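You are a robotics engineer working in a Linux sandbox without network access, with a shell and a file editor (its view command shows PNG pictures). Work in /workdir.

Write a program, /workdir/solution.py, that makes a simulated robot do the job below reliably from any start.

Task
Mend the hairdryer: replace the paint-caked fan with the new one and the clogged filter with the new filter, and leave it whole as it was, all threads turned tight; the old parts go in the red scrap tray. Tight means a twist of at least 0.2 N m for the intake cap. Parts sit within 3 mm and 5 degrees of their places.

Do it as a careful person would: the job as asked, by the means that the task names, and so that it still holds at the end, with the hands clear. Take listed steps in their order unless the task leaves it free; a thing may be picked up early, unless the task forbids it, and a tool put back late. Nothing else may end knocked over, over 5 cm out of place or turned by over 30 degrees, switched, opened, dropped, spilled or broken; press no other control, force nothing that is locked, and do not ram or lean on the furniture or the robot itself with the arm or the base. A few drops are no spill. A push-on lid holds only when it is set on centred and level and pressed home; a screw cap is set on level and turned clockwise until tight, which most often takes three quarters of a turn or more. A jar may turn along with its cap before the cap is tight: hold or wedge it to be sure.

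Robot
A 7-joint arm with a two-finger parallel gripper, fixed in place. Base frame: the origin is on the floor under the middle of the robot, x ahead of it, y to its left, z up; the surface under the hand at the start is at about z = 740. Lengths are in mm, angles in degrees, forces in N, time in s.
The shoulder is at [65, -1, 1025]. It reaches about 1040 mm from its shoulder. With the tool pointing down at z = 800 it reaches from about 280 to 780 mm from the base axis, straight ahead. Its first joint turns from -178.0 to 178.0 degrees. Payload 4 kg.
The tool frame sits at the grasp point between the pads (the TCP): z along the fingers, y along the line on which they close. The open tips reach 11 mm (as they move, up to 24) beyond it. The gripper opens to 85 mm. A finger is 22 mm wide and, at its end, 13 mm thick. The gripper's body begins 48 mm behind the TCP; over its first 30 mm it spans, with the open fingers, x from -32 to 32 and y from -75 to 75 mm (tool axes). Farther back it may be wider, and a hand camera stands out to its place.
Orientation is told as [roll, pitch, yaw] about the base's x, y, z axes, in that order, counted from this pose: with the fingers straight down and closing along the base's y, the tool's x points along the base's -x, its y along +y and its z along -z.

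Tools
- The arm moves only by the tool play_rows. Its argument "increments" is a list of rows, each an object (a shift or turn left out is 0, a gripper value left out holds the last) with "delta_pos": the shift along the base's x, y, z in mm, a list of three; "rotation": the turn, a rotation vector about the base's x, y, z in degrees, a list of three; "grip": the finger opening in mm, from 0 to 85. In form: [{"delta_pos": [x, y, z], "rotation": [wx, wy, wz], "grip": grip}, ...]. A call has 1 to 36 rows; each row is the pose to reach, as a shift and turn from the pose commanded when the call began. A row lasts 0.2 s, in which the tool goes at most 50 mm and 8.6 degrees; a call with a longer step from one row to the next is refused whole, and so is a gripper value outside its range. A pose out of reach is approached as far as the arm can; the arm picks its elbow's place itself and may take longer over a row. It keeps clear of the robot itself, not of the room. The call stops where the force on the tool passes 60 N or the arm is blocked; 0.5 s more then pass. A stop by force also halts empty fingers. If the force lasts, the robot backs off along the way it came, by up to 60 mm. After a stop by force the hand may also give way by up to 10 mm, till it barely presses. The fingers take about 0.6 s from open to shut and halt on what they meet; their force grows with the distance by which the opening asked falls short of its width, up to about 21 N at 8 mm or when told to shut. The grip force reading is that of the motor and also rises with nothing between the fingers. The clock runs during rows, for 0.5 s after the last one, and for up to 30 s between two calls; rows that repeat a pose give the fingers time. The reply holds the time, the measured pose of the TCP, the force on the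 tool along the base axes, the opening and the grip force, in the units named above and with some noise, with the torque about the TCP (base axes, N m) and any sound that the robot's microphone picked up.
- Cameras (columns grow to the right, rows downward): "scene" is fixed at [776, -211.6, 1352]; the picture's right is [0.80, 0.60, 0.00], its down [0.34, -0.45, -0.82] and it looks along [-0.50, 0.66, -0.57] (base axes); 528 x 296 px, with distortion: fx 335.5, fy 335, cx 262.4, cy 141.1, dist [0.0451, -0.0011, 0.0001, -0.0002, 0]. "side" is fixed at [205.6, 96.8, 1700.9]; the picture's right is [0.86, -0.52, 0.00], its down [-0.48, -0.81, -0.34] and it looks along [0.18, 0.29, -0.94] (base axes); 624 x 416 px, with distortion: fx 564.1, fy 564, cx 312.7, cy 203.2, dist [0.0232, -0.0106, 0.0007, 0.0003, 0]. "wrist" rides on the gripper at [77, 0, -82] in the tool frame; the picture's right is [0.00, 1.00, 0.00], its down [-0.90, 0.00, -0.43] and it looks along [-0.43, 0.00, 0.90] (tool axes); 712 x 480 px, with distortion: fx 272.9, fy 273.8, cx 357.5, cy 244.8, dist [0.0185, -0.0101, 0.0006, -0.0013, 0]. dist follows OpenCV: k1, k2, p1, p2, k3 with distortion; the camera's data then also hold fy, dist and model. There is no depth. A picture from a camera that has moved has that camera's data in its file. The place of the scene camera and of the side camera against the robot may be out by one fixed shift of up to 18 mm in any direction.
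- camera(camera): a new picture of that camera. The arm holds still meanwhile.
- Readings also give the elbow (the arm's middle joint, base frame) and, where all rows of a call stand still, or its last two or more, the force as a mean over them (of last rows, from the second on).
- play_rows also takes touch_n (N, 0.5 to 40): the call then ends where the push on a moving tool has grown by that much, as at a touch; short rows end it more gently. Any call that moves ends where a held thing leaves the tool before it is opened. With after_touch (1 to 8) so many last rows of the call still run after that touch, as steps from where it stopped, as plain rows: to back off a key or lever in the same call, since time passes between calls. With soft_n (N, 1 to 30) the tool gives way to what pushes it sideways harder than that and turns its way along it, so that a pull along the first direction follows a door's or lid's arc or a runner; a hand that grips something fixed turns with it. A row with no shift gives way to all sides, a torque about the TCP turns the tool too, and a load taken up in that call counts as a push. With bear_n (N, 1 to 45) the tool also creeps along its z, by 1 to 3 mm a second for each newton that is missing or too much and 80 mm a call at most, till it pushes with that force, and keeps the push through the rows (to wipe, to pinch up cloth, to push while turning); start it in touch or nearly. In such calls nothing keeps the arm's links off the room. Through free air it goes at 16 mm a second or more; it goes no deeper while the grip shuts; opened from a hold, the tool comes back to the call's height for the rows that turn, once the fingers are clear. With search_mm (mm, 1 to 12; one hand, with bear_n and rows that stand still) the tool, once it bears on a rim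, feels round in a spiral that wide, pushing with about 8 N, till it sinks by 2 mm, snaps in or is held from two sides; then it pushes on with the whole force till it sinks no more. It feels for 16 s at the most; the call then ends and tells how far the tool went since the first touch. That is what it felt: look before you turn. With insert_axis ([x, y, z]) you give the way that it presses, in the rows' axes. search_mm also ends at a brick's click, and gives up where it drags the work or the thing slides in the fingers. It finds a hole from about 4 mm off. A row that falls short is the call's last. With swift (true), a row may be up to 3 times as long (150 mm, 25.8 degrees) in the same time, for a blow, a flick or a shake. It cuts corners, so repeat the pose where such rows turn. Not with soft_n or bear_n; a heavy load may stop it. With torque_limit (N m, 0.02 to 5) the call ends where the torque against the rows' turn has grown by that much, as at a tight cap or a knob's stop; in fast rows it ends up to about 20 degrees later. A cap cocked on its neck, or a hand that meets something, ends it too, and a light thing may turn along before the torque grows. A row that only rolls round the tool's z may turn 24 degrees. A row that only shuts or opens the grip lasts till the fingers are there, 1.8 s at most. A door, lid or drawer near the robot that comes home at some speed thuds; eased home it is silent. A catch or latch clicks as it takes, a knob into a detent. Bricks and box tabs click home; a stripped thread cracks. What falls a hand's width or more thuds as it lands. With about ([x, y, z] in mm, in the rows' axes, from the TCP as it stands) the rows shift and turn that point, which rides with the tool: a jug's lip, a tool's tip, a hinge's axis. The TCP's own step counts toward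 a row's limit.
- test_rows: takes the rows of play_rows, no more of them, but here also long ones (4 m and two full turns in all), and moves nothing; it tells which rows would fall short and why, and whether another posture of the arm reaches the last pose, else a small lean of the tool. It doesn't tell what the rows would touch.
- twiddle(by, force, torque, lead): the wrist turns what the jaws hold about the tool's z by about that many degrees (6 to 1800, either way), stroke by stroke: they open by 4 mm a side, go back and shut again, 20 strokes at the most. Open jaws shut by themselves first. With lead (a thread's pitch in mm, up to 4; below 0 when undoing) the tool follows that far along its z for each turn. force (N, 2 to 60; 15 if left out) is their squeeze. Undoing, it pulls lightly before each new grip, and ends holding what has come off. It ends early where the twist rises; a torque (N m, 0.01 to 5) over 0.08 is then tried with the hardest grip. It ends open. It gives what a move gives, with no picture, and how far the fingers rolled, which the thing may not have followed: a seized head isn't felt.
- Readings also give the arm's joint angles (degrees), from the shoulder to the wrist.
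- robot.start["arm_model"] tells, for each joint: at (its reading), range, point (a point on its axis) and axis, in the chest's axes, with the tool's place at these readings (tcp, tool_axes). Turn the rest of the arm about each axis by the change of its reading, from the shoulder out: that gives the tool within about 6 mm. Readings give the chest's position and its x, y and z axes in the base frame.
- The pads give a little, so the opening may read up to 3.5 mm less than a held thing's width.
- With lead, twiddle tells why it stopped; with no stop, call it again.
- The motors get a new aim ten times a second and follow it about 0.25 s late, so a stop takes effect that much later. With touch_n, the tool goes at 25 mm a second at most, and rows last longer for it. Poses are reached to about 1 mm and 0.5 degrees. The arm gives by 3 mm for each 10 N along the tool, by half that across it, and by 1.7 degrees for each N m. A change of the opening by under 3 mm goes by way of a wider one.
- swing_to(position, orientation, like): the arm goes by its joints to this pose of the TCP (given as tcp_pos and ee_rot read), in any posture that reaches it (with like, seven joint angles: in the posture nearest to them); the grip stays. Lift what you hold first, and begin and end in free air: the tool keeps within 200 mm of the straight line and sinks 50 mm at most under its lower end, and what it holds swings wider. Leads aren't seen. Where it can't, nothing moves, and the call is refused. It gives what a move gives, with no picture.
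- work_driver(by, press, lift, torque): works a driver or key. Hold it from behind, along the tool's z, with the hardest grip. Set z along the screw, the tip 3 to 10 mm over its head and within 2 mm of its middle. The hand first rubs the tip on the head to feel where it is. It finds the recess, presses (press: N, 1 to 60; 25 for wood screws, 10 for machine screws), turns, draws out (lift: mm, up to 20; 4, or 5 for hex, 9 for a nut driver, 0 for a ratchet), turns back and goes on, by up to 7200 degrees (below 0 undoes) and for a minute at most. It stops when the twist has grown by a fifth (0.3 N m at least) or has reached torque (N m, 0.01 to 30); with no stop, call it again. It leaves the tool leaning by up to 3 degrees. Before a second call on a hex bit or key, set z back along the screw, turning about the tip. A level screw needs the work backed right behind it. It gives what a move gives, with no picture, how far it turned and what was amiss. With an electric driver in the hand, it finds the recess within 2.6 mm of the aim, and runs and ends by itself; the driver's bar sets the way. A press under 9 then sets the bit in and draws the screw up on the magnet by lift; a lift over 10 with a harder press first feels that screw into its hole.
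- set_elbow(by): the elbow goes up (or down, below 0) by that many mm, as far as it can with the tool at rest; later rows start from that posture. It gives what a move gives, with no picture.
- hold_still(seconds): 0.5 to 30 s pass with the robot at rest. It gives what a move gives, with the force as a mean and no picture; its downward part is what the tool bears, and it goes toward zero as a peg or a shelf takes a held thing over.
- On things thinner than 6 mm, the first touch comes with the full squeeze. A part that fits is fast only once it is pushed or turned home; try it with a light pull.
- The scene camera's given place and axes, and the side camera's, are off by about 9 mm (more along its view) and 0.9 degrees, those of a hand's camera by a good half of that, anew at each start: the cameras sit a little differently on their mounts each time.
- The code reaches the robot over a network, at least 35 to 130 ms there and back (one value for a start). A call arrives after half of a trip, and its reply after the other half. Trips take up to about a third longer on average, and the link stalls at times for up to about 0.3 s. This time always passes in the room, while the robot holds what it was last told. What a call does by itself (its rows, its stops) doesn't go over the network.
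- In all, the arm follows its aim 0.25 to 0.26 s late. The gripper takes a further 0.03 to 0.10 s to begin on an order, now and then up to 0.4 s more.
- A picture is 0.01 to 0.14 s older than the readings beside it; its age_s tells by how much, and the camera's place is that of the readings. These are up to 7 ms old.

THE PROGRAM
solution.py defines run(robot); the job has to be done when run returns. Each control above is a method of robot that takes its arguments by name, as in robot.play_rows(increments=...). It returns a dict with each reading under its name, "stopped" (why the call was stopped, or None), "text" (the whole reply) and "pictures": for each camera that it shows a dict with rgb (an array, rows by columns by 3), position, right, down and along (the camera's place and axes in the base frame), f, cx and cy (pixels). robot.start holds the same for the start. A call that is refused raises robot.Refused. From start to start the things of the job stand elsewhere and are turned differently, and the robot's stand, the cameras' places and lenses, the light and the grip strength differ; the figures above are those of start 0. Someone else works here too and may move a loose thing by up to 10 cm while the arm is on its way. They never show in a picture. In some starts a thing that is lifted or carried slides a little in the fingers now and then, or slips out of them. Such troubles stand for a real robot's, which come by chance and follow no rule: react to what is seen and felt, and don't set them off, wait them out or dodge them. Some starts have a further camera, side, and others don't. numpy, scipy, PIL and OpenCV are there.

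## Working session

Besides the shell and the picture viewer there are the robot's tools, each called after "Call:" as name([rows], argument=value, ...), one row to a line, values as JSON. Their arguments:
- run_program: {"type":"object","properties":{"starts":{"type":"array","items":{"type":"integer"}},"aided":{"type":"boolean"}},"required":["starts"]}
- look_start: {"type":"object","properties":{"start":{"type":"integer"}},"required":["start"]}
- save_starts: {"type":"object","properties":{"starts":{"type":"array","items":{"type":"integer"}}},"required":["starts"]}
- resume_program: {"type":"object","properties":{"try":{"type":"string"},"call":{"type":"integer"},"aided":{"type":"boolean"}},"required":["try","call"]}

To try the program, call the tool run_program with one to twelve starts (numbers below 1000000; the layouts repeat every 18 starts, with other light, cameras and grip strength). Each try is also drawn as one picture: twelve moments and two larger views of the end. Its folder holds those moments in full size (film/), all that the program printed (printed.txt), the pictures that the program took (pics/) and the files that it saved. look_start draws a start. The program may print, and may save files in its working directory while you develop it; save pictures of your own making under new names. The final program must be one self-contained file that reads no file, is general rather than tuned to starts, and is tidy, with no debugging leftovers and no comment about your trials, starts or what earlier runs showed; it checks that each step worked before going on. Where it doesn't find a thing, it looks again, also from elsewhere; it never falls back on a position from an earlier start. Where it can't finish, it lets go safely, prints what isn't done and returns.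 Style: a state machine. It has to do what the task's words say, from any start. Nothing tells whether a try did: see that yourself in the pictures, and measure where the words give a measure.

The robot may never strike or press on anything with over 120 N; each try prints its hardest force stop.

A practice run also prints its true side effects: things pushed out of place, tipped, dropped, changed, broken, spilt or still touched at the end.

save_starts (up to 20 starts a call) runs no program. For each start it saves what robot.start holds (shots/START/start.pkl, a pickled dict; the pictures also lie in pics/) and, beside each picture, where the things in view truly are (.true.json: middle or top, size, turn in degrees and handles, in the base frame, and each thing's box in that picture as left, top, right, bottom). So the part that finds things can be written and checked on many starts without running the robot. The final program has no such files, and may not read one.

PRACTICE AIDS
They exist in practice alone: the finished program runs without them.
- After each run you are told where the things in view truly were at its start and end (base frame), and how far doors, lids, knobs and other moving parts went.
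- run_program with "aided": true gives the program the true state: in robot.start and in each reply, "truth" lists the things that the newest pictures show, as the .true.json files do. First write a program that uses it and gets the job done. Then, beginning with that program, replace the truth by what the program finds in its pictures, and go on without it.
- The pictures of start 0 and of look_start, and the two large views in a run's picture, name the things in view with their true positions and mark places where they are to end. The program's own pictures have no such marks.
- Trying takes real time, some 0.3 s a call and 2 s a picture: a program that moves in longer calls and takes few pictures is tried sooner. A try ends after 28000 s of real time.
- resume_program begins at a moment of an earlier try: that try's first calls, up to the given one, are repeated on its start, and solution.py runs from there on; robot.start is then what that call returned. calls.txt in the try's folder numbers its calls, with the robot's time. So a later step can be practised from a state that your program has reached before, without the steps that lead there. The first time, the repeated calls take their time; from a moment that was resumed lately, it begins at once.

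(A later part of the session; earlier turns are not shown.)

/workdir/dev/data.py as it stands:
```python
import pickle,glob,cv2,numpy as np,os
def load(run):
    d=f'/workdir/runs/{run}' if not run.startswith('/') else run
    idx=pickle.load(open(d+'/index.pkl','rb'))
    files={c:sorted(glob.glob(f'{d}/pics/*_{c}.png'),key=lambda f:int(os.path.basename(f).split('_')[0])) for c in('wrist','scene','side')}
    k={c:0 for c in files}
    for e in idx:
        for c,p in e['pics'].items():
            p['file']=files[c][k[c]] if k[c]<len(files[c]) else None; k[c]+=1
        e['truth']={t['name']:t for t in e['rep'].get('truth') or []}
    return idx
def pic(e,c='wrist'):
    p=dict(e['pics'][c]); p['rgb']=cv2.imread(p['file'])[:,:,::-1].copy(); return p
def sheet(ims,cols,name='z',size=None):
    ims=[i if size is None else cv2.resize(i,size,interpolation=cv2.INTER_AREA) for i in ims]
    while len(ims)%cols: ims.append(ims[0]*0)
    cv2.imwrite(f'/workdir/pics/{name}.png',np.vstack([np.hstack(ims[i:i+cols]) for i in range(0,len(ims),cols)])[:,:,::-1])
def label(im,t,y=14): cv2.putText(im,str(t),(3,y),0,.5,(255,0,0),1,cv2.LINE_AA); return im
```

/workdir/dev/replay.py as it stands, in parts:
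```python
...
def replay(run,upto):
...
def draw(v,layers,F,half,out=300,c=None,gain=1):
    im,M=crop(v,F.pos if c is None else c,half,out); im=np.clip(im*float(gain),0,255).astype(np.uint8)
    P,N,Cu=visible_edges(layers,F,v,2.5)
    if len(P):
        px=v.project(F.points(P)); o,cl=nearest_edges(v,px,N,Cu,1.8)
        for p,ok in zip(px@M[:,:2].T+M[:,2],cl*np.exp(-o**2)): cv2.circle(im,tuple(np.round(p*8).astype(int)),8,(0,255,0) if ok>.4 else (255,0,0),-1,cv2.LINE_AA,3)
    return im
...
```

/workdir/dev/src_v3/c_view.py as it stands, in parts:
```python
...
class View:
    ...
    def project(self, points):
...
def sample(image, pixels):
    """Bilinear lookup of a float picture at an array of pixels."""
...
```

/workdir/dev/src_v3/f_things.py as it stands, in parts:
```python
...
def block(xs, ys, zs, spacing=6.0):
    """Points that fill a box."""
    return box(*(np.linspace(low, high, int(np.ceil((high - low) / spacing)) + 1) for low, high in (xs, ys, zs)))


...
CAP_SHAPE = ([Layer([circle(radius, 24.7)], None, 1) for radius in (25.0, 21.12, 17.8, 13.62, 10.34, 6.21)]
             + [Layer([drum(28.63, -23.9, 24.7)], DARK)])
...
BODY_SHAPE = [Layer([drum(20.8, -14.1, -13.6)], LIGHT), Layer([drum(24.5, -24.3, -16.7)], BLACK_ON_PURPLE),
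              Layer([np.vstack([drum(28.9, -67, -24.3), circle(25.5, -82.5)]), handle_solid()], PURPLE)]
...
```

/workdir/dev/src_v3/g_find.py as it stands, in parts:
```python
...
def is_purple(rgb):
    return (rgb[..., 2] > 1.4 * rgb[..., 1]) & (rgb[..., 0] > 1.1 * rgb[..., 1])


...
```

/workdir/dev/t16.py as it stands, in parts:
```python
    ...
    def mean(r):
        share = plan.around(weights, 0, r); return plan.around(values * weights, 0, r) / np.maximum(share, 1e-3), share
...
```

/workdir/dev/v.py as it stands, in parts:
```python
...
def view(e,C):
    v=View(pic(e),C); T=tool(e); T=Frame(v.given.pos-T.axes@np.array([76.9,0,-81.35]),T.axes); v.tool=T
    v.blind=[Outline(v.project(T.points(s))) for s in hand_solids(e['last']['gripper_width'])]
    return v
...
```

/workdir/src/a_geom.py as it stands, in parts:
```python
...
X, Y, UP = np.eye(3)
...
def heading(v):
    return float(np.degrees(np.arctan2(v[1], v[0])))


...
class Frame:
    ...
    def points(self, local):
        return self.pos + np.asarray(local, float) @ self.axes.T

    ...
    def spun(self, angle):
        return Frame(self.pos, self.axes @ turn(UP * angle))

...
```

View /tmp/v515.png

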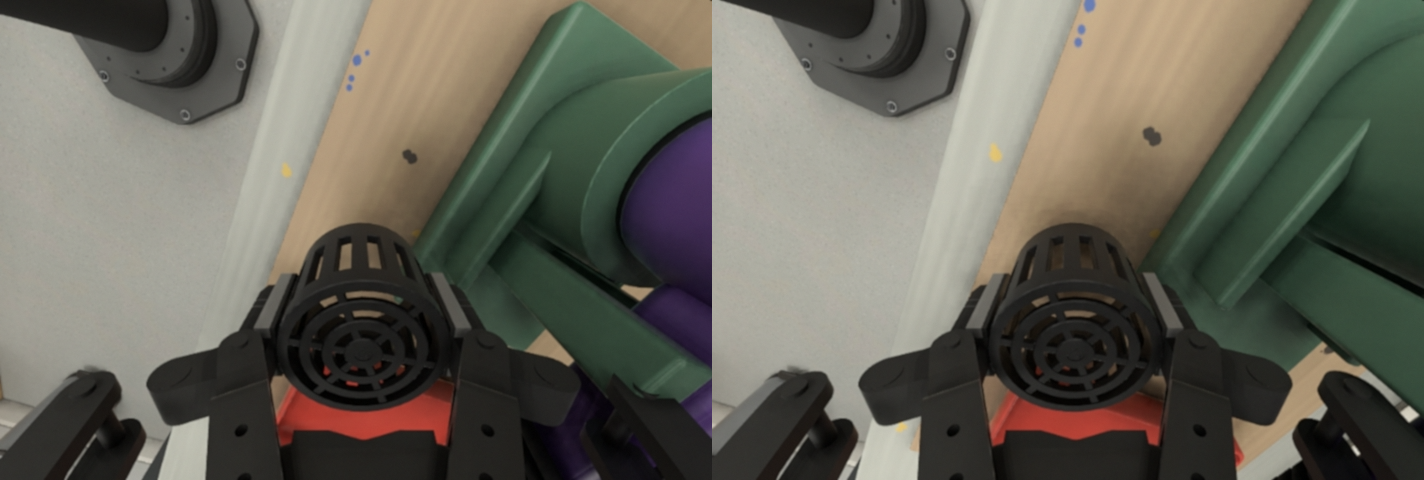

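```bash
cd /workdir; head -50 runs/038_start515/log.txt | cut -c1-200; cat src/g_find.py; cat dev/debug.py
```

```text
== FIND_BENCH call 0 cpu 0
== SURVEY call 0 cpu 1
1 play [14] t=1.0 p=[-11.0, 376.5, 1075.6] r=[0.0, 0.0, 0.0] F=[-1.0, 0.6, -0.1] w=85.2 j4=89.4 j7=76.4 out of reach, approached as far as the arm can: row 1 (row 1: the arm would meet the robot's bod
2 CAM wrist 1 SURVEY
3 play [14] t=4.5 p=[442.3, 401.0, 1001.2] r=[2.9, 24.9, -32.4] F=[-0.8, -0.4, 0.1] w=85.2 j4=61.9 j7=118.4 
4 CAM wrist 2 SURVEY
5 play [18] t=8.8 p=[442.9, 402.1, 1000.8] r=[24.1, -7.0, -114.8] F=[0.7, -0.2, -0.2] w=85.2 j4=67.4 j7=19.3 
6 CAM wrist 3 SURVEY
7 play [8] t=11.8 p=[311.5, 524.7, 999.6] r=[-24.3, 6.2, -116.8] F=[-0.2, 0.2, -0.4] w=85.2 j4=66.9 j7=27.0 
8 CAM wrist 4 SURVEY
9 play [18] t=16.9 p=[311.1, 525.5, 1000.9] r=[-2.3, -25.1, -35.1] F=[0.5, 0.2, 0.3] w=85.2 j4=46.0 j7=76.4 
10 CAM wrist 5 SURVEY
11 play [12] t=20.0 p=[311.1, 525.8, 1000.0] r=[0.2, -0.1, 24.7] F=[-0.5, 0.4, 0.2] w=85.2 j4=57.2 j7=140.2 
12 CAM wrist 6 SURVEY
    fit find_dryer ? v6 0.71 1873 [449.1 488.4 899.9] tilt 1.6/-51 ch [ 1.1 -0.6 -0.3  1.2  1.   0. ] 
    fit find_dryer dryer v6 0.62 2350 [449.  488.3 899.9] tilt 1.6/-46 ch [ 0.   0.   0.   0.1 -0.1 -0.9] 
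    fit find_slab tray v6 0.49 389 [607.8 329.1 743.9] tilt 0.0/-45 ch [-6.4  1.4 -1.8 -0.  -0.   0.2] 
    fit find_slab repair board v6 0.85 1642 [471.3 465.6 744.6] tilt 0.0/27 ch [ 0.8 -2.1 -1.   0.   0.  -0. ] TRUE [472.0, 465.0, 743.0] 0
    fit find_standing ? v3 0.90 93 [211.  599.8 757.1] tilt 13.7/124 ch [ -5.4   1.6  -0.6 -11.   -8.2  -5.2] 
    fit find_standing ? v3 0.57 358 [288.9 622.3 765. ] tilt 0.2/35 ch [ 0.1 -3.3  1.4 -0.1  0.2 -0. ] 
== NEXT_STEP call 12 cpu 9
== LOCATE intake cap call 12 cpu 9
13 play [5] t=29.9 p=[450.7, 486.9, 967.1] r=[1.1, 1.5, -0.8] F=[-1.0, 0.7, -0.1] w=80.8 j4=48.0 j7=130.9 
14 CAM wrist 7 LOCATE intake cap
    fit follow_dryer dryer v1 0.65 667 [449.2 488.2 899.9] tilt 1.6/-47 ch [-0.1  0.2  0.  -0.   0.   0. ] 
    fit follow_dryer dryer v1 0.65 667 [449.1 488.2 899.9] tilt 1.5/-47 ch [ 0.  0.  0. -0.  0. -0.] 
    fit fit_on_seat intake cap v1 0.74 555 [449.1 488.2 900.1] tilt 1.5/-51 ch [ 0.1 -0.   0.2 -0.   0.1 -0. ] TRUE [450.0, 488.0, 901.0] 2
== GRASP intake cap call 14 cpu 9
15 play [1] t=31.4 p=[451.3, 485.7, 940.2] r=[1.0, 1.3, -0.8] F=[-0.6, -0.4, -0.1] w=80.8 j4=51.7 j7=131.1 
16 play {'n': 8, 'touch_n': 5} t=33.6 p=[450.6, 486.8, 902.8] r=[1.0, 1.3, -0.7] F=[0.5, 0.3, -0.9] w=80.8 j4=55.8 j7=131.9 
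17 play [1] t=34.5 p=[450.5, 487.6, 904.5] r=[1.2, 0.7, -0.8] F=[-0.5, -0.3, -0.1] w=80.8 j4=56.5 j7=131.6 
18 play [1] t=36.0 p=[450.2, 487.9, 904.7] r=[1.3, 0.9, -0.8] F=[-0.01, -0.18, 1.31] w=58.1 j4=56.4 j7=131.7 
== UNSCREW intake cap call 18 cpu 9
19 twid {'by': -1000, 'lead': -3.0, 'force': 20} t=93.7 p=[450.0, 486.4, 915.3] r=[2.2, 0.3, 39.0] F=[-0.1, 0.4, -0.7] w=58.1 j4=54.2 j7=156.9 fingers rolled: -581.0 | strokes: 5 | stopped: it has com
== LIFT intake cap call 19 cpu 10
    height 10.6 off [0.4 0.9]
20 play {'n': 11, 'touch_n': 4} t=96.5 p=[450.2, 486.0, 957.7] r=[2.2, 0.3, 39.0] F=[-0.3, 0.9, -0.5] w=58.1 j4=49.1 j7=157.8 
== SET_DOWN intake cap call 20 cpu 10
21 play [2] t=97.7 p=[449.9, 485.7, 999.0] r=[2.2, 0.4, 39.1] F=[-0.4, 0.0, -0.9] w=58.1 j4=42.7 j7=158.9 
22 play [8] t=100.3 p=[453.7, 369.9, 998.6] r=[0.0, -0.2, -19.8] F=[0.7, 0.0, 0.3] w=58.1 j4=68.2 j7=108.9 
23 CAM wrist 8 SET_DOWN intake cap
    fit look_with_part intake cap v1 0.64 566 [452.  371.1 992.6] tilt 1.3/131 ch [ 1.1  0.1  1.2  0.4 -1.1  0. ] TRUE [453.0, 371.0, 994.0] 1
24 play [8] t=102.9 p=[456.1, 368.7, 818.9] r=[-0.3, 1.0, -20.0] F=[2.1, -2.9, -0.2] w=58.1 j4=82.6 j7=106.5 
25 play {'n': 7, 'touch_n': 3} t=104.0 p=[456.1, 369.6, 817.2] r=[0.0, 1.0, -20.1] F=[0.5, -2.8, 0.2] w=58.1 j4=82.9 j7=106.4 stopped in row 2: the force on the tool changed by as much as was asked; t
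26 CAM wrist 9 SET_DOWN intake cap
    fit look_with_part intake cap v1 0.66 568 [454.1 370.3 811.5] tilt 0.6/69 ch [ 0.  -0.  -0.   0.1 -0.1 -0. ] TRUE [456.0, 370.0, 812.0] 1
!!  Trouble('something is in the way of the intake cap')
== RECOVER intake cap call 26 cpu 10
27 hold {'seconds': 1.0} t=105.8 p=[455.8, 369.5, 817.5] r=[0.0, 1.0, -20.3] F=[1.89, -1.56, -1.37] w=58.1 j4=82.9 j7=106.3 
28 play [8] t=108.0 p=[455.9, 370.4, 998.7] r=[0.1, 0.9, -19.9] F=[-0.4, -0.3, -0.3] w=58.1 j4=67.1 j7=109.1 
# ---------------------------------------------------------------- searching pictures

class Plan:
    """A level square seen from above, onto which pictures are laid."""

    def __init__(self, middle, half, cell):
        steps = np.arange(-half, half + cell, cell)
        self.cell = cell
        self.points = np.stack([*np.meshgrid(steps, steps), np.zeros((len(steps),) * 2)], axis=-1) + middle

    def lay(self, views, measure):
        """The mean of a measure of colour over the views, and how many of them show each cell."""
        total, count = 0.0, 0.0
        for view in views:
            pixels = view.project(self.points).astype(np.float32)
            free = np.ones(view.rgb.shape[:2], np.float32)
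            for outline in view.blind:
                cv2.fillConvexPoly(free, np.round(outline.corners).astype(np.int32), 0.0)
            shown = cv2.remap(free, pixels, None, cv2.INTER_NEAREST) * (view.frame.local(self.points)[..., 2] > 50)
            total = total + shown * cv2.remap(measure(view.smooth + 8).astype(np.float32), pixels, None, cv2.INTER_LINEAR)
            count = count + shown
        return total / np.maximum(count, 1), count

    def around(self, values, inner, outer):
        """The mean over a ring round each cell."""
        reach = int(outer / self.cell) + 1
        distance = np.hypot(*np.mgrid[-reach:reach + 1, -reach:reach + 1]) * self.cell
        ring = ((distance >= inner) & (distance <= outer)).astype(np.float32)
        return cv2.filter2D(values.astype(np.float32), -1, ring / ring.sum(), borderType=cv2.BORDER_CONSTANT)

    def peaks(self, values, least, count, apart):
        values, found = values.copy(), []
        while len(found) < count and values.max() > least:
            found.append(self.points.reshape(-1, 3)[values.argmax()])
            values[np.linalg.norm(self.points - found[-1], axis=-1) < apart] = least
        return found


def is_green(rgb):
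    return (rgb[..., 1] > 1.17 * rgb[..., 0]) & (rgb[..., 1] > 1.06 * rgb[..., 2])


def is_red(rgb):
    return rgb[..., 0] > 1.7 * np.maximum(rgb[..., 1], rgb[..., 2])


def is_purple(rgb):
    return (rgb[..., 2] > 1.4 * rgb[..., 1]) & (rgb[..., 0] > 1.1 * rgb[..., 1])


def is_wood(rgb):
    warmth = rgb[..., 0] / rgb[..., 2]
    return (warmth > 1.17) & (warmth < 2.0) & (rgb[..., 1] < rgb[..., 0]) & (rgb[..., 1] > rgb[..., 2])


def find_holder(views):
    """The green holder with the purple dryer over it, roughly; None if the views don't show it."""
    low, high = Plan(UP * (TABLE + 25), 1000, 8), Plan(UP * (TABLE + 105), 1000, 8)
    green = low.around(low.lay(views, is_green)[0], 0, 80)
    purple = high.around(high.lay(views, is_purple)[0], 0, 90)
    found = low.peaks(green * (purple > 0.02), 0.08, 1, 100)
    return found[0] if found else None


def spots(views, colour, middle, half, radius, count):
    """Places at the middle's height where a patch of about this radius stands out in this colour."""
    plan = Plan(middle, half, 2.5)
    values, seen = plan.lay(views, lambda rgb: np.log(rgb) @ np.float32(colour))
    weights = seen / len(views)
    inner, outer = (plan.around(weights, *ring) for ring in ((0, 0.85 * radius), (1.3 * radius, 1.9 * radius)))
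    contrast = (plan.around(values * weights, 0, 0.85 * radius) / np.maximum(inner, 1e-3)
                - plan.around(values * weights, 1.3 * radius, 1.9 * radius) / np.maximum(outer, 1e-3))
    return plan.peaks(contrast * np.sqrt(np.maximum(inner, 0)) * (outer > 0.1), 0.04, count, 1.5 * radius)


def find_dryer(views, holder):
    """The closed dryer's frame, from the rings of its cap and then from its handle."""
    top = UP * (TABLE + BOARD_THICKNESS + DRYER_HEIGHT + CAP.top)
    guesses = [Frame.standing(spot - UP * CAP.top) for spot in spots(views, DARK, holder * [1, 1, 0] + top, 130, CAP.radius, 2)]
    cap = fit_shape(CAP_SHAPE, views, guesses, [4, 4, 3, 2, 2, 0.01], tries=8, reach=5) if guesses else None
    if cap is None or cap.score < 0.48:
        raise Trouble("the dryer's cap was not found")
    purple = [sum(np.mean(is_purple(sample(view.smooth, view.project(cap.frame.spun(spin).points(
        block((35, 75), (-8, 8), (-50, -38))))))) for view in views) for spin in range(0, 360, 5)]
    guess = cap.frame.spun(5 * int(np.argmax(purple)))
    return fit_shape(CAP_SHAPE + BODY_SHAPE, views, [guess], [1, 1, 1, 1, 1, 8], reach=2).frame


def find_slab(views, shape, has_colour, middle, floor):
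    """The frame of the tray or the board, at the floor's height and with y along its length; None if it isn't seen."""
    corners = shape[0].solids[0]
    plan = Plan(np.array([*middle[:2], floor + 0.7 * corners[:, 2].max()]), 480, 3)
    patches = cv2.medianBlur(np.uint8(plan.lay(views, has_colour)[0] > 0.45), 7)
    _, labels, stats, _ = cv2.connectedComponentsWithStats(patches)
    fits = []
    for label in 1 + np.flatnonzero(stats[1:, cv2.CC_STAT_AREA] * plan.cell ** 2 > 0.22 * np.prod(np.ptp(corners, axis=0)[:2])):
        centre, _, angle = cv2.minAreaRect(np.float32(plan.points[labels == label][:, :2]))
        guesses = [Frame.standing([*centre, floor], UP, angle + quarter) for quarter in (0, 90)]
        fits.append(fit_shape(shape, views, guesses, [20, 20, 0.5, 0.1, 0.1, 10], tries=5, reach=14))
    best = max(fits, key=lambda fit: fit.score, default=None)
    return best.frame if best and best.score > 0.35 else None


def find_wall(points, dryer):
    """The corners of a sloping or upright panel beside the work, from spots that stand high; None if there is none."""
    distance = np.linalg.norm((points - dryer.pos)[:, :2], axis=1)
    points = points[(points[:, 2] > TABLE + 35) & (points[:, 2] < TABLE + 400) & (distance > 150) & (distance < 550)]
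    if len(points) < 20:
        return None
    triples = points[np.random.default_rng(0).integers(len(points), size=(400, 3))]
    normals = np.cross(triples[:, 1] - triples[:, 0], triples[:, 2] - triples[:, 0])
    lengths = np.linalg.norm(normals, axis=1, keepdims=True)
    near = np.abs(np.einsum("tpi,ti->tp", points - triples[:, :1], normals)) < 3 * lengths
    near &= np.abs(normals[:, 2:]) < 0.9 * lengths
    points = points[near[near.sum(axis=1).argmax()]]
    if len(points) < 20:
        return None
    middle = points.mean(axis=0)
    normal = np.linalg.svd(points - middle, full_matrices=False)[2][2]
    across = unit(np.cross(normal, UP))
    slope = unit(UP - normal * normal[2])
    frame = Frame(middle, np.column_stack([across, slope, np.cross(across, slope)]))
    local = frame.local(points)
    sides = ((local[:, 0].min() - 35, local[:, 0].max() + 35), ((TABLE - middle[2]) / slope[2], local[:, 1].max() + 130))
    return frame.points(block(*sides, (0, 0), 8.0))




# ---- development instrumentation
import time as _t
INJECT=None
def run(robot):
    robot=LogRobot(robot); log=robot.log
    np.set_printoptions(precision=1,suppress=True,linewidth=200)
    R=Repair(robot); g=globals(); fs=g['fit_shape']
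    def names(shape):
        b=R.bench
        if shape is TRAY_SHAPE: return 'tray'
        if shape is BOARD_SHAPE: return 'repair board'
        for p in (b.parts if b else []):
            if shape is p.shape: return p.name
        return 'dryer' if shape[-1] is BODY_SHAPE[-1] else '?'
    def show(w,n,f,nv):
        t=robot.truth.get(n)
        log('    fit',w,n,'v%d'%nv,'%.2f'%f.score,f.count,f.frame.pos,'tilt %.1f/%.0f'%(angle_between(f.frame.z,UP),heading(f.frame.z)),'ch',f.change,('TRUE %s %s'%(t['centre'],t['tilt']) if t and 'centre' in t else ''))
    def fit_logged(shape,views,*a,**k):
        f=fs(shape,views,*a,**k); w=_stack()
        if w!='best_stance' and (f.score>.3 or w!='find_standing'): show(w,names(shape),f,len(views))
        return f
    def _stack():
        import sys; f=sys._getframe(2)
        while f.f_code.co_name.startswith('<'): f=f.f_back
        return f.f_code.co_name
    g['fit_shape']=fit_logged
    bs=Bench.best_stance
    def bs2(b,part,views,*a,**k):
        f=bs(b,part,views,*a,**k)
        if f.score>.3 or len(views)>1: show('stance',part.name,f,len(views))
        return f
    Bench.best_stance=bs2
    for st in State:
        if st is State.DONE: continue
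        def wrapit(fn,name):
            def w():
                robot.tag=name+(' '+R.part.name if R.part else ''); log('==',robot.tag,'call',robot.n,'cpu %.0f'%_t.process_time())
                try:
                    if INJECT: INJECT(R,name,log)
                    return fn()
                except BaseException as e:
                    if hasattr(e,'state'): return e.state
                    log('!! ',repr(e)[:300])
                    if not isinstance(e,Trouble):
                        import traceback; log(traceback.format_exc())
                    raise
            return w
        setattr(R,st.name.lower(),wrapit(getattr(R,st.name.lower()),st.name))
    hs=Bench.height_over_seat
    def h2(b,part,p):
        h=hs(b,part,p); t=f'{h:.1f} off {b.seat(part).local(p.pos)[:2]}'
        if t!=getattr(b,'_t',0): log('    height',t)
        b._t=t; return h
    Bench.height_over_seat=h2
    rs=Arm.rim_side
    def rs2(a,*k):
        v=rs(a,*k); log('    side',v,R.bench.dryer.local(R.bench.dryer.pos+v)[:2]); return v
    Arm.rim_side=rs2
    try: R.run()
    finally: print('calls',robot.n,'pics',len(robot.index),'t',R.arm.reply['clock'],'cpu %.0f'%_t.process_time())
```

```bash
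cd /workdir; grep -n "follow_dryer" runs/038_start515/log.txt | cut -c1-160; cat src/e_fit.py; ls dev
```

```text
25:    fit follow_dryer dryer v1 0.65 667 [449.2 488.2 899.9] tilt 1.6/-47 ch [-0.1  0.2  0.  -0.   0.   0. ] 
26:    fit follow_dryer dryer v1 0.65 667 [449.1 488.2 899.9] tilt 1.5/-47 ch [ 0.  0.  0. -0.  0. -0.] 
82:    fit follow_dryer dryer v1 0.42 117 [449.  488.  899.9] tilt 1.6/-48 ch [ 0.1  0.2  0.  -0.  -0.   0. ] 
83:    fit follow_dryer dryer v1 0.46 118 [449.  487.7 900.1] tilt 1.8/-54 ch [ 0.2  0.4  0.1 -0.3  0.   5.9] 
84:    fit follow_dryer dryer v1 0.44 119 [448.9 487.7 900.1] tilt 1.8/-55 ch [ 0.2  0.4  0.1 -0.3  0.   5.1] 
114:    fit follow_dryer dryer v1 0.54 248 [448.9 488.2 900. ] tilt 1.6/-48 ch [ 0.2  0.   0.  -0.  -0.   0. ] 
115:    fit follow_dryer dryer v1 0.55 248 [448.9 488.1 900. ] tilt 1.6/-48 ch [-0.  0.  0. -0. -0.  0.] 
170:    fit follow_dryer dryer v1 0.58 236 [449.2 488.2 900. ] tilt 1.7/-47 ch [-0.3 -0.1 -0.   0.  -0.   0. ] 
171:    fit follow_dryer dryer v1 0.58 237 [449.3 488.2 900. ] tilt 1.7/-47 ch [-0.  0. -0.  0. -0.  0.] 
175:    fit follow_dryer dryer v1 0.59 235 [449.3 488.2 900. ] tilt 1.7/-47 ch [-0. -0.  0. -0. -0.  0.] 
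176:    fit follow_dryer dryer v2 0.58 472 [449.3 488.2 900. ] tilt 1.7/-46 ch [-0.   0.   0.  -0.  -0.   0.1] 
194:    fit follow_dryer dryer v1 0.57 232 [449.5 488.3 900. ] tilt 1.7/-45 ch [-0.1 -0.1  0.   0.  -0.   0. ] 
195:    fit follow_dryer dryer v1 0.57 233 [449.5 488.3 900. ] tilt 1.8/-44 ch [-0. -0.  0.  0. -0.  0.] 
221:    fit follow_dryer dryer v1 0.62 180 [449.9 488.  900. ] tilt 1.7/-44 ch [-0.4  0.4  0.  -0.   0.   0. ] 
222:    fit follow_dryer dryer v2 0.56 421 [449.7 488.1 900.1] tilt 1.8/-43 ch [ 0.2 -0.2  0.   0.  -0.   0.1] 
226:    fit follow_dryer dryer v1 0.61 167 [449.5 488.1 900.1] tilt 1.8/-43 ch [ 0.2  0.1 -0.  -0.  -0.   0. ] 
227:    fit follow_dryer dryer v3 0.58 589 [449.7 488.1 900.1] tilt 1.8/-42 ch [-0.2 -0.   0.  -0.  -0.1  0.1] 
241:    fit follow_dryer dryer v1 0.66 460 [449.4 488.7 900.1] tilt 1.8/-41 ch [ 0.3 -0.6  0.  -0.  -0.   0. ] 
242:    fit follow_dryer dryer v1 0.66 460 [449.4 488.7 900.1] tilt 1.9/-41 ch [ 0. -0.  0. -0. -0.  0.] 
273:    fit follow_dryer dryer v1 0.54 263 [450.  488.1 900.1] tilt 1.9/-42 ch [-0.5  0.6  0.  -0.   0.  -0. ] 
274:    fit follow_dryer dryer v2 0.57 725 [449.5 488.6 900.1] tilt 1.8/-42 ch [ 0.5 -0.5 -0.   0.   0.  -0. ] 
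282:    fit follow_dryer dryer v1 0.69 153 [449.6 488.4 900.1] tilt 1.8/-41 ch [-0.1  0.2 -0.   0.  -0.  -0. ] 
283:    fit follow_dryer dryer v3 0.59 878 [449.5 488.5 900.1] tilt 1.8/-40 ch [ 0.1 -0.2 -0.   0.1  0.   0. ] 
303:    fit follow_dryer dryer v1 0.64 709 [448.5 487.9 900.1] tilt 1.7/-41 ch [ 1.   0.6  0.   0.   0.1 -0. ] 
304:    fit follow_dryer dryer v1 0.64 709 [448.5 487.9 900.1] tilt 1.7/-41 ch [-0. -0.  0.  0.  0. -0.] 
# ---------------------------------------------------------------- fitting shapes to edges

def circle(radius, height, count=48):
    angles = np.linspace(0, 2 * np.pi, count, endpoint=False)
    return np.column_stack([radius * np.cos(angles), radius * np.sin(angles), np.full(count, float(height))])


def drum(radius, low, high, top_radius=None):
    return np.vstack([circle(radius, low), circle(top_radius or radius, high)])


def box(xs, ys, zs):
    return np.array(list(itertools.product(xs, ys, zs)), float)


class Outline:
    """The convex outline of some corners in a picture."""

    def __init__(self, pixels):
        order = cv2.convexHull(pixels.astype(np.float32), returnPoints=False)[:, 0]
        self.order = np.append(order, order[0])
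        self.corners = pixels[self.order]
        sides = np.diff(self.corners, axis=0)
        self.lengths = np.maximum(np.linalg.norm(sides, axis=1), 1e-6)
        self.normals = sides[:, ::-1] * [1, -1] / self.lengths[:, None]

    def covers(self, pixels, margin):
        offsets = np.sum(self.corners[:-1] * self.normals, axis=1)
        return np.all(pixels @ self.normals.T < offsets + margin, axis=1)

    def spread(self, points, spacing):
        """Evenly spaced places between the corners' points, and the outward direction at each."""
        ends = np.concatenate([[0], np.cumsum(self.lengths)])
        places = np.arange(spacing / 2, ends[-1], spacing)
        side = np.searchsorted(ends, places) - 1
        share = ((places - ends[side]) / self.lengths[side])[:, None]
        return points[self.order[side]] * (1 - share) + points[self.order[side + 1]] * share, self.normals[side]


@dataclass(frozen=True)
class Layer:
    """Convex solids whose common outline shows as an edge. The cue is the colour step from outside
    to inside, or None for any step. A marking lies on a face that looks up (1) or down (-1)."""
    solids: list
    cue: tuple = None
    marking: int = 0
    shows: bool = True


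def visible_edges(layers, frame, view, spacing):
    """Points of the shape on edges that the view shows, their normals and their cues. Earlier layers hide later ones."""
    eye = frame.local(view.frame.pos)
    hiding, found = [], [(np.zeros((0, 3)), np.zeros((0, 2)), np.zeros((0, 3)))]
    for layer in layers:
        if layer.marking and layer.marking * (eye[2] - layer.solids[0][0, 2]) < 0.3 * norm(eye):
            continue
        outlines = [Outline(view.project(frame.points(solid))) for solid in layer.solids]
        for solid, outline in zip(layer.solids if layer.shows else (), outlines):
            points, normals = outline.spread(solid, spacing)
            pixels = view.project(frame.points(points))
            free = view.shows(pixels)
            for other in hiding + [o for o in outlines if o is not outline] + view.blind:
                free &= ~other.covers(pixels + normals, 1.0)
            found.append((points[free], normals[free], np.tile(layer.cue or (0, 0, 0), (free.sum(), 1))))
        if not layer.marking:
            hiding += outlines
    return [np.vstack(column) for column in zip(*found)]


def nearest_edges(view, pixels, normals, cues, reach):
    """How far along each normal the picture has a fitting edge, and how clear that is, from 0 to 1."""
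    steps = np.arange(-np.ceil(2 * reach) - 3, np.ceil(2 * reach) + 4) / 2
    colours = sample(view.smooth, pixels[:, None] + steps[None, :, None] * normals[:, None])
    changes = colours[:, :-4] - colours[:, 4:]
    strength = np.where(cues.any(axis=1)[:, None], np.einsum("nsc,nc->ns", changes, cues),
                        np.linalg.norm(changes, axis=2) / np.sqrt(3))
    strength /= 0.09 * colours.mean(axis=(1, 2))[:, None] + 4
    before, here, after = strength[:, :-2], strength[:, 1:-1], strength[:, 2:]
    offsets = steps[3:-3] + 0.25 * (before - after) / np.minimum(before - 2 * here + after, -1e-6)
    peaks = np.where((here >= before) & (here > after), np.maximum(here, 0), 0)
    best = np.argmax(np.sqrt(peaks) * np.exp(-(steps[3:-3] / reach) ** 2), axis=1)
    rows = np.arange(len(best))
    return np.clip(offsets[rows, best], -reach - 1, reach + 1), np.minimum(peaks[rows, best], 1.0) ** 2


@dataclass(frozen=True)
class Fit:
    frame: Frame
    score: float        # the share of the shape's edges that the pictures show
    count: int          # how many places on its edges were in sight
    change: np.ndarray

    @property
    def evidence(self):
        """For choosing between poses that show different amounts of edge."""
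        return self.count * (self.score - 0.35)


def refine(shape, views, guess, leeway, axes, change, reaches, spacing):
    """Moves a shape, in a few rounds of shrinking reach, till its edges lie on the pictures' edges."""
    axes = guess.axes if axes is None else axes

    def moved(by):
        return Frame(guess.pos + axes @ by[:3], turn(axes @ by[3:]) @ guess.axes)

    for reach_mm in reaches:
        prior = np.diag(1 / (np.square(leeway) + 0.5 * change ** 2))
        frame, probes = moved(change), [moved(change + 0.01 * step) for step in np.eye(6)]
        left, right, hits = prior.copy(), -prior @ change, np.zeros(0)
        for view in views:
            depth = view.frame.local(frame.pos)[2]
            points, normals, cues = visible_edges(shape if depth > 50 else [], frame, view, spacing)
            if len(points) == 0:
                continue
            reach = max(1.8, reach_mm * view.focal[0] / depth)
            pixels = view.project(frame.points(points))
            offsets, clear = nearest_edges(view, pixels, normals, cues, reach)
            slopes = 100 * np.sum((view.project([p.points(points) for p in probes]) - pixels) * normals, axis=2)
            weights = np.sqrt(1.5 * spacing / len(points)) * clear / (1 + (offsets / (0.3 * reach)) ** 2)
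            left += slopes * weights @ slopes.T
            right += slopes @ (weights * offsets)
            hits = np.append(hits, clear * np.exp(-offsets ** 2))
        change = change + np.linalg.solve(left, right)
    return Fit(moved(change), hits.sum() / max(len(hits), 100 / spacing), len(hits), change)


def fit_shape(shape, views, guesses, leeway, tries=1, reach=4.0, axes=None):
    """The pose near one of the guesses that fits the views best. The leeway tells how far a guess may be
    off, along and about the axes (its own, if none are given); each guess is tried from several places spread
    over it. Close-set markings can be mistaken for each other, so a shape with them is also tried from its outline."""
    starts = leeway * (2 * ((np.arange(tries)[:, None] * np.sqrt([2, 3, 5, 7, 11, 13]) + 0.5) % 1) - 1)
    outline = [layer for layer in shape if not layer.marking]
    rough = []
    for guess, start, variant in itertools.product(guesses, starts, [shape, outline][:1 + (len(shape) - len(outline) > 1)]):
        change = refine(variant, views, guess, leeway, axes, start, (reach, reach, reach / 2), 5.0).change
        rough.append((refine(shape, views, guess, leeway, axes, change, (1.2, 0.8), 5.0), guess))
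    rough.sort(key=lambda pair: -pair[0].score)
    return max((refine(shape, views, guess, leeway, axes, fit.change, (2.0, 1.5, 1.0, 0.8, 0.8), 2.5)
                for fit, guess in rough[:2]), key=lambda fit: fit.score)


aided.py
bias.py
collect.py
data.py
debug.py
drops.py
e1.py
e2.py
e3.py
e4.py
e5.py
e6.py
e7.py
ed.py
ev.py
final_v2b.py
final_v3.py
heights.py
inject.py
lib.py
lib2.py
logrobot.py
mkset.py
mont.py
probe.py
replay.py
shapefit.py
sl.sh
slides.py
src_v2b
src_v3
st.sh
t10.py
t11.py
t12.py
t13.py
t14.py
t15.py
t16.py
t17.py
t2.py
t20.py
t3.py
t30.py
t31.py
t32.py
t33.py
t34.py
t35.py
t36.py
t37.py
t38.py
t39.py
t4.py
t40.py
t41.py
t5.py
t6.py
t7.py
t8.py
t9.py
t_cal.py
topple.py
v.py
v2.py
w.py
```

```bash
cd /workdir; cat dev/replay.py; cat dev/logrobot.py; cat src/b_arm.py
```

```text
"""offline replay of a logged run: R,rob=replay(run,upto_call)"""
import pickle,glob,os,cv2,numpy as np,sys
from data import sheet,label
G={'__name__':'sol'}
import types; _m=types.ModuleType('sol'); sys.modules['sol']=_m; G=_m.__dict__
exec(compile(''.join(open(f).read() for f in sorted(glob.glob('/workdir/src/[a-i]_*.py'))),'sol','exec'),G)
globals().update({k:v for k,v in G.items() if not k.startswith('__')})
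np.set_printoptions(precision=2,suppress=True,linewidth=200)
class Stop(BaseException): pass
class Refused(Exception): pass
def rundir(run): return glob.glob(f'/workdir/runs/{run}*')[0]
def replies(run):
    d=rundir(run); f=open(d+'/replies.pkl','rb'); out=[]
    while True:
        try: out.append(pickle.load(f))
        except EOFError: break
    files={c:sorted(glob.glob(f'{d}/pics/*_{c}.png'),key=lambda f:int(os.path.basename(f).split('_')[0])) for c in('wrist','scene','side')}
    k={c:0 for c in files}
    for n,a,r in out:
        if isinstance(r,dict):
            for c,p in (r.get('pictures') or {}).items(): p['file']=files[c][k[c]] if k[c]<len(files[c]) else None; k[c]+=1
    return out
def withrgb(r):
    for p in (r.get('pictures') or {}).values():
        if 'rgb' not in p: p['rgb']=cv2.imread(p['file'])[:,:,::-1].copy()
    return r
class Replay:
    Refused=Refused
    def __init__(s,run,upto):
        s.L=replies(run); s.start=withrgb(s.L[0][2]); s.i=0; s.n=0; s.upto=upto; s.truth={}
    def __getattr__(s,name):
        def call(**k):
            if s.n>=s.upto or s.i+1>=len(s.L): raise Stop()
            s.i+=1; n,a,r=s.L[s.i]
            if n!=name: print('diverged at',s.n,n,name); raise Stop()
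            if isinstance(r,str): raise Refused(r)
            s.n+=1
            for t in r.get('truth') or []: s.truth[t['name']]=t
            return withrgb(r)
        return call
def replay(run,upto):
    rob=Replay(run,upto); R=Repair(rob); R.views=[]
    lk=R.camera.look
    def look():
        v=lk(); v.n=rob.n; v.truth=dict(rob.truth); R.views.append(v); return v
    R.camera.look=look
    try: R.run()
    except Stop: pass
    return R,rob
def crop(v,c,half,out=260):
    p=v.project(c); s=half*v.focal[0]/norm(c-v.frame.pos)*1.1; k=out/(2*s)
    M=np.array([[k,0,out/2-k*p[0]],[0,k,out/2-k*p[1]]])
    return cv2.warpAffine(v.rgb,M,(out,out),flags=cv2.INTER_CUBIC),M
def draw(v,layers,F,half,out=300,c=None,gain=1):
    im,M=crop(v,F.pos if c is None else c,half,out); im=np.clip(im*float(gain),0,255).astype(np.uint8)
    P,N,Cu=visible_edges(layers,F,v,2.5)
    if len(P):
        px=v.project(F.points(P)); o,cl=nearest_edges(v,px,N,Cu,1.8)
        for p,ok in zip(px@M[:,:2].T+M[:,2],cl*np.exp(-o**2)): cv2.circle(im,tuple(np.round(p*8).astype(int)),8,(0,255,0) if ok>.4 else (255,0,0),-1,cv2.LINE_AA,3)
    return im
def blind(v):
    im=v.rgb.copy()
    for o in v.blind: cv2.polylines(im,[np.round(o.corners).astype(np.int32)],True,(0,255,255),1)
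    return im
def collect(run,upto=9999):
    """replays a run and returns all its fit_shape calls"""
    rob=Replay(run,upto); R=Repair(rob); fs=G['fit_shape']; out=[]
    def name(shape):
        if shape is TRAY_SHAPE: return 'tray'
        if shape is CAP_SHAPE: return 'intake cap'
        if shape is FILTER_SHAPE: return 'new filter'
        for p in (R.bench.parts if R.bench else []):
            if shape is p.shape: return p.name
        return 'dryer' if shape[-1] is BODY_SHAPE[-1] else 'new fan'
    def rec(shape,views,*a,**k):
        f=fs(shape,views,*a,**k); fr=sys._getframe(1)
        while fr.f_code.co_name.startswith('<'): fr=fr.f_back
        out.append(dict(run=run,n=rob.n,name=name(shape),where=fr.f_code.co_name,shape=shape,views=list(views),a=a,k=k,fit=f,truth=rob.truth.get(name(shape)))); return f
    G['fit_shape']=rec
    try: R.run()
    except Stop: pass
    G['fit_shape']=fs
    return out,R
import pickle as _pk, time as _time
class LogRobot:
    """development wrapper: logs every call and indexes the pictures"""
    def __init__(s,r):
        s._r=r; s.start=r.start; s.Refused=r.Refused; s.n=0; s.truth={}; s.tag=''; s.index=[]; s.seen=set(); s.f=open('log.txt','w'); s.all=open('replies.pkl','wb'); s._save('start',{},r.start)
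        s._keep(r.start,'start')
    def _save(s,name,k,rep):
        if isinstance(rep,dict): rep={a:({c:{x:y for x,y in p.items() if x!='rgb'} for c,p in b.items()} if a=='pictures' and b else b) for a,b in rep.items()}
        _pk.dump((name,k,rep),s.all); s.all.flush()
    def log(s,*a): print(*a,file=s.f,flush=True)
    def _keep(s,rep,name):
        for t in rep.get('truth') or []: s.truth[t['name']]=t
        if 'tcp_pos' in rep: s.last={k:v for k,v in rep.items() if k not in('pictures','truth')}
        if 'truth' in rep: s.seen={t['name'] for t in rep['truth']}
        if rep.get('pictures'):
            s.index.append({'last':getattr(s,'last',None),'call':s.n,'tag':s.tag,'rep':{k:v for k,v in rep.items() if k!='pictures'},'pics':{c:{k:v for k,v in p.items() if k!='rgb'} for c,p in rep['pictures'].items()}})
            pass
    def __getattr__(s,name):
        fn=getattr(s._r,name)
        def call(**k):
            try: rep=fn(**k)
            except s.Refused as e: s.log('REFUSED',name,e); s._save(name,k,str(e)); raise
            s.n+=1; s._keep(rep,name); s._save(name,k,rep)
            extra=[l for l in rep['text'].split('\n') if not l.startswith(('clock','tcp_pos','ee_rot','force:','wrist_torque','gripper_width','finger_force','joint angles','elbow','chest','joints allow','taken','mean force'))]
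            arg={a:(len(b) if a=='increments' else b) for a,b in k.items()}
            if name=='camera': s.log(s.n,'CAM',k['camera'],len(s.index)-1,s.tag)
            elif 'tcp_pos' in rep: s.log(s.n,name[:4],str(list(arg.values()) if name=='play_rows' and len(arg)==1 else arg).replace('increments','n'),f"t={rep['clock']} p={rep['tcp_pos']} r={rep['ee_rot']} F={rep.get('mean force',rep['force'])} w={rep['gripper_width']} j4={rep['joint angles'][3]} j7={rep['joint angles'][6]}",' | '.join(e[:260] for e in extra))
            else: s.log(s.n,name,rep['text'])
            return rep
        return call
# ---------------------------------------------------------------- the arm

class Arm:
    """Moves the tool between frames and keeps track of the pose that was last commanded."""

    WRIST_TURN, WRIST_BEND, LEAST_REACH = 155.0, 112.0, 290.0

    def __init__(self, robot):
        self.robot = robot
        model = robot.start["arm_model"]
        joints = np.array(model["point"])
        self.shoulder = np.array([*joints[0, :2], joints[1, 2]]) + robot.start["chest position"]
        self.upper_arm, self.forearm = norm(joints[3] - joints[1]), norm(joints[5] - joints[3])
        self.tool_length = norm(model["tcp"] - joints[5])
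        self.bias = np.zeros(3)
        self.note(robot.start)
        self.aim = self.tool

    def note(self, reply):
        self.reply = reply
        axes = Rotation.from_euler("xyz", reply["ee_rot"], degrees=True).as_matrix() @ TOOL_DOWN
        self.tool = Frame(reply["tcp_pos"] + self.bias, axes)
        self.opening = reply["gripper_width"]
        return reply

    def bearing(self, pos):
        return heading(pos - self.shoulder)

    def wrist_turn(self, tool):
        """About what the last joint reads in this pose with the elbow up."""
        flat = tip_over(-tool.z, UP) @ tool.axes @ TOOL_DOWN
        return wrap(heading(flat[:, 0]) - self.bearing(tool.pos) + 180)

    def spare_reach(self, tool):
        return self.upper_arm + self.forearm - norm(tool.along(-self.tool_length).pos - self.shoulder)

    def too_near(self, pos):
        return norm((pos - self.shoulder)[:2]) < self.LEAST_REACH

    def wrist_bend(self, tool):
        """The angle between the forearm and the tool in this pose with the elbow up."""
        line = tool.along(-self.tool_length).pos - self.shoulder
        cosine = (norm(line) ** 2 + self.forearm ** 2 - self.upper_arm ** 2) / (2 * norm(line) * self.forearm)
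        dip = np.degrees(np.arccos(np.clip(cosine, -1, 1)))
        return angle_between(turn(level(heading(line) + 90) * dip) @ line, tool.z)

    def within_reach(self, tool, pivot=None):
        """The pose, leant outward about the pivot by as much as the arm's length and its wrist ask."""
        pivot = tool.pos if pivot is None else pivot
        lean = turn(2.0 * np.cross(level(self.bearing(tool.pos)), UP))
        for _ in range(25):
            if self.spare_reach(tool) >= 18 and self.wrist_bend(tool) <= self.WRIST_BEND:
                break
            tool = Frame(pivot + lean @ (tool.pos - pivot), lean @ tool.axes)
        return tool

    def path(self, goal, step):
        """Poses from the aim to the goal, turning the way round that the last joint allows."""
        start = self.aim
        last_joint = self.reply["joint angles"][6]
        now = last_joint + wrap(self.wrist_turn(start) - last_joint)
        yaw = now + self.bearing(start.pos) - 180
        swing = self.wrist_turn(goal) + self.bearing(goal.pos) - 180 - yaw
        if abs(wrap(swing)) < 12:
            swing = wrap(swing)
        degrees = abs(swing) + 1.15 * angle_between(start.z, goal.z)
        count = int(max(1, np.ceil(norm(goal.pos - start.pos) / step), np.ceil(degrees / 8)))
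        return [Frame(start.pos + (goal.pos - start.pos) * t,
                      Frame.standing(UP, -start.z * (1 - t) - goal.z * t, yaw + swing * t).axes @ TOOL_DOWN)
                for t in np.arange(1, count + 1) / count]

    def play(self, poses, grip=None, **options):
        """One call. Returns why it stopped, or None."""
        rows = [{"delta_pos": (p.pos - self.aim.pos).tolist(),
                 "rotation": turn_vector(p.axes @ self.aim.axes.T).tolist()} for p in poses]
        if grip is not None:
            rows = [dict(row, grip=float(grip)) for row in rows]
        stopped = self.note(self.robot.play_rows(increments=rows, **options))["stopped"]
        if "out of reach" in self.reply["text"]:
            self.aim = self.tool
        elif not stopped:
            self.aim = poses[-1]
        elif "touch_n" in options and norm(poses[-1].pos - self.aim.pos) > 1:
            way = unit(poses[-1].pos - self.aim.pos)
            self.aim = self.aim.shifted(way * np.dot(self.tool.pos - self.aim.pos, way))
        else:
            self.aim = self.tool
        return stopped

    def follow(self, poses, grip=None, **options):
        while poses:
            count = 1
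            while count < min(len(poses), 36) and self.aim.angle_to(poses[count]) < 165:
                count += 1
            stopped = self.play(poses[:count], grip, **options)
            if stopped:
                return stopped
            poses = poses[count:]
        return None

    def move(self, goal, step=35.0, grip=None, **options):
        """A move through free air."""
        stopped = self.follow(self.path(goal, step), grip, **options)
        if stopped:
            raise Trouble(f"a move was stopped: {stopped}")
        if norm(self.tool.pos - goal.pos) > 10 or self.tool.angle_to(goal) > 6:
            self.aim = self.tool
            raise OutOfReach("a move fell short")

    def feel(self, shift, push, step):
        """Shifts the tool until the force on it changes by the push. Tells whether it did."""
        count = int(max(1, np.ceil(norm(shift) / step)))
        stopped = self.follow([self.aim.shifted(shift * (i + 1) / count) for i in range(count)], touch_n=push)
        if stopped and "force on the tool changed" not in stopped:
            raise Trouble(f"a careful move was stopped: {stopped}")
        return bool(stopped)

    def line_up(self, goal, tolerance=0.4):
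        """Works off what the joints' friction leaves of a small move through free air."""
        for _ in range(4):
            miss, twist = goal.pos - self.tool.pos, turn_vector(goal.axes @ self.tool.axes.T)
            if (norm(miss) <= tolerance and norm(twist) < 0.5) or norm(miss) > 8:
                break
            if self.play([Frame(self.aim.pos + 0.8 * miss, turn(0.7 * twist) @ self.aim.axes)]):
                raise Trouble("a small correction was stopped")

    def creep(self, start, way, length):
        """Goes along the way from the start till it touches something, steering back onto that line now and then."""
        for stretch in np.diff([0, 3, *np.arange(7, length - 2, 10), length]):
            miss = start.pos - self.tool.pos
            aside = miss - way * np.dot(miss, way)
            if self.feel(way * stretch + 0.7 * aside * (norm(aside) > 0.25), 3.0, 2.0):
                break

    def rim_side(self, way, middle):
        """Presses lightly on what was touched. The torque tells where that lies, aside from the given middle."""
        self.play([self.aim.shifted(way * 3.5)])
        force = np.array(self.reply["force"])
        torque = 1000 * np.array(self.reply["wrist_torque"]) + np.cross(self.tool.pos - middle, force)
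        return np.cross(torque, way) / max(-np.dot(force, way), 4.0)

    def untwist(self):
        """From a posture with the elbow far to one side, in which the first joint soon meets its end,
        swings to one with the elbow over the line from the shoulder to the hand."""
        if abs(self.reply["joint angles"][2]) < 50:
            return
        bearing, climb = self.bearing(self.aim.pos), max(self.shoulder[2] + 85 - self.aim.pos[2], 0)
        goal = Frame(np.array([*(self.shoulder + 420 * level(bearing))[:2], self.aim.pos[2] + climb]),
                     turn(UP * (bearing - 60)) @ TOOL_DOWN)
        if climb > 50:
            self.follow(self.path(self.within_reach(self.aim.shifted(UP * climb)), 35))
        with contextlib.suppress(self.robot.Refused):
            self.note(self.robot.swing_to(position=(goal.pos - self.bias).tolist(), orientation=[0, 0, bearing - 60],
                                          like=[bearing, 15, 0, 80, 0, 85, self.wrist_turn(goal)]))
            self.aim = self.tool if self.reply["stopped"] else goal

    def rest(self, seconds):
        self.note(self.robot.hold_still(seconds=seconds))

    def shift_frame(self, bias):
        """From here on, poses count in a frame that is shifted against the readings."""
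        self.aim = self.aim.shifted(bias - self.bias)
        self.bias = bias
        self.note(self.reply)

    def grip(self, opening):
        self.play([self.aim], grip=opening)
        return self.opening

    def twiddle(self, **arguments):
        """Turns what the fingers are round. Returns why it stopped."""
        self.note(self.robot.twiddle(**arguments))
        self.aim = self.tool
        return self.reply["stopped"] or ""
```

```bash
cd /workdir/dev; cat > t50.py <<'E'
from replay import *
R,rob=replay('038_start515',23)
b=R.bench
print('dryer',b.dryer.pos,'heading x',heading(b.dryer.axes[:,0]))
t=rob.truth
for n in ('travel hairdryer','iron holder','intake cap'): print(n,t.get(n))
v=np.array(t['iron holder']['centre'])-np.array(t['intake cap']['centre']); 
ims=[draw(v,CAP_SHAPE+BODY_SHAPE,b.dryer,150,400,c=b.dryer.pos-UP*50) for v in R.views[:6]]
cv2.imwrite('/tmp/a.png',np.vstack([np.hstack(ims[:3]),np.hstack(ims[3:])])[:,:,::-1])
cap=b.dryer; views=R.views[:6]
purple = [sum(np.mean(is_purple(sample(view.smooth, view.project(cap.spun(spin).points(block((35, 75), (-8, 8), (-50, -38))))))) for view in views) for spin in range(0, 360, 5)]
print(np.array(purple))
E
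python t50.py
```

```text
dryer [449.14 488.16 899.94] heading x 179.06386633866842
travel hairdryer {'name': 'travel hairdryer', 'centre': [486.0, 452.0, 833.0], 'size': [164.0, 58.0, 133.0], 'yaw': -44.0, 'tilt': 2, 'foot_top_z': [764.0, 903.0]}
iron holder {'name': 'iron holder', 'centre': [469.0, 469.0, 803.0], 'size': [160.0, 100.0, 114.0], 'yaw': -45.0, 'tilt': 0, 'foot_top_z': [746.0, 860.0]}
intake cap {'name': 'intake cap', 'centre': [453.0, 371.0, 994.0], 'size': [58.0, 58.0, 49.0], 'yaw': 117.0, 'tilt': 1, 'foot_top_z': [969.0, 1018.0]}
[1.68 1.65 1.52 1.45 1.29 1.16 0.94 0.74 0.54 0.36 0.26 0.14 0.08 0.05 0.03 0.01 0.   0.01 0.01 0.01 0.04 0.06 0.15 0.4  0.79 1.16 1.32 1.51 1.19 0.93 0.64 0.26 0.1  0.03 0.01 0.   0.   0.   0.
 0.   0.   0.   0.   0.   0.   0.   0.   0.   0.   0.   0.   0.   0.   0.   0.   0.   0.01 0.06 0.09 0.17 0.2  0.3  0.45 0.57 0.74 0.91 0.98 1.17 1.29 1.42 1.55 1.66]
```

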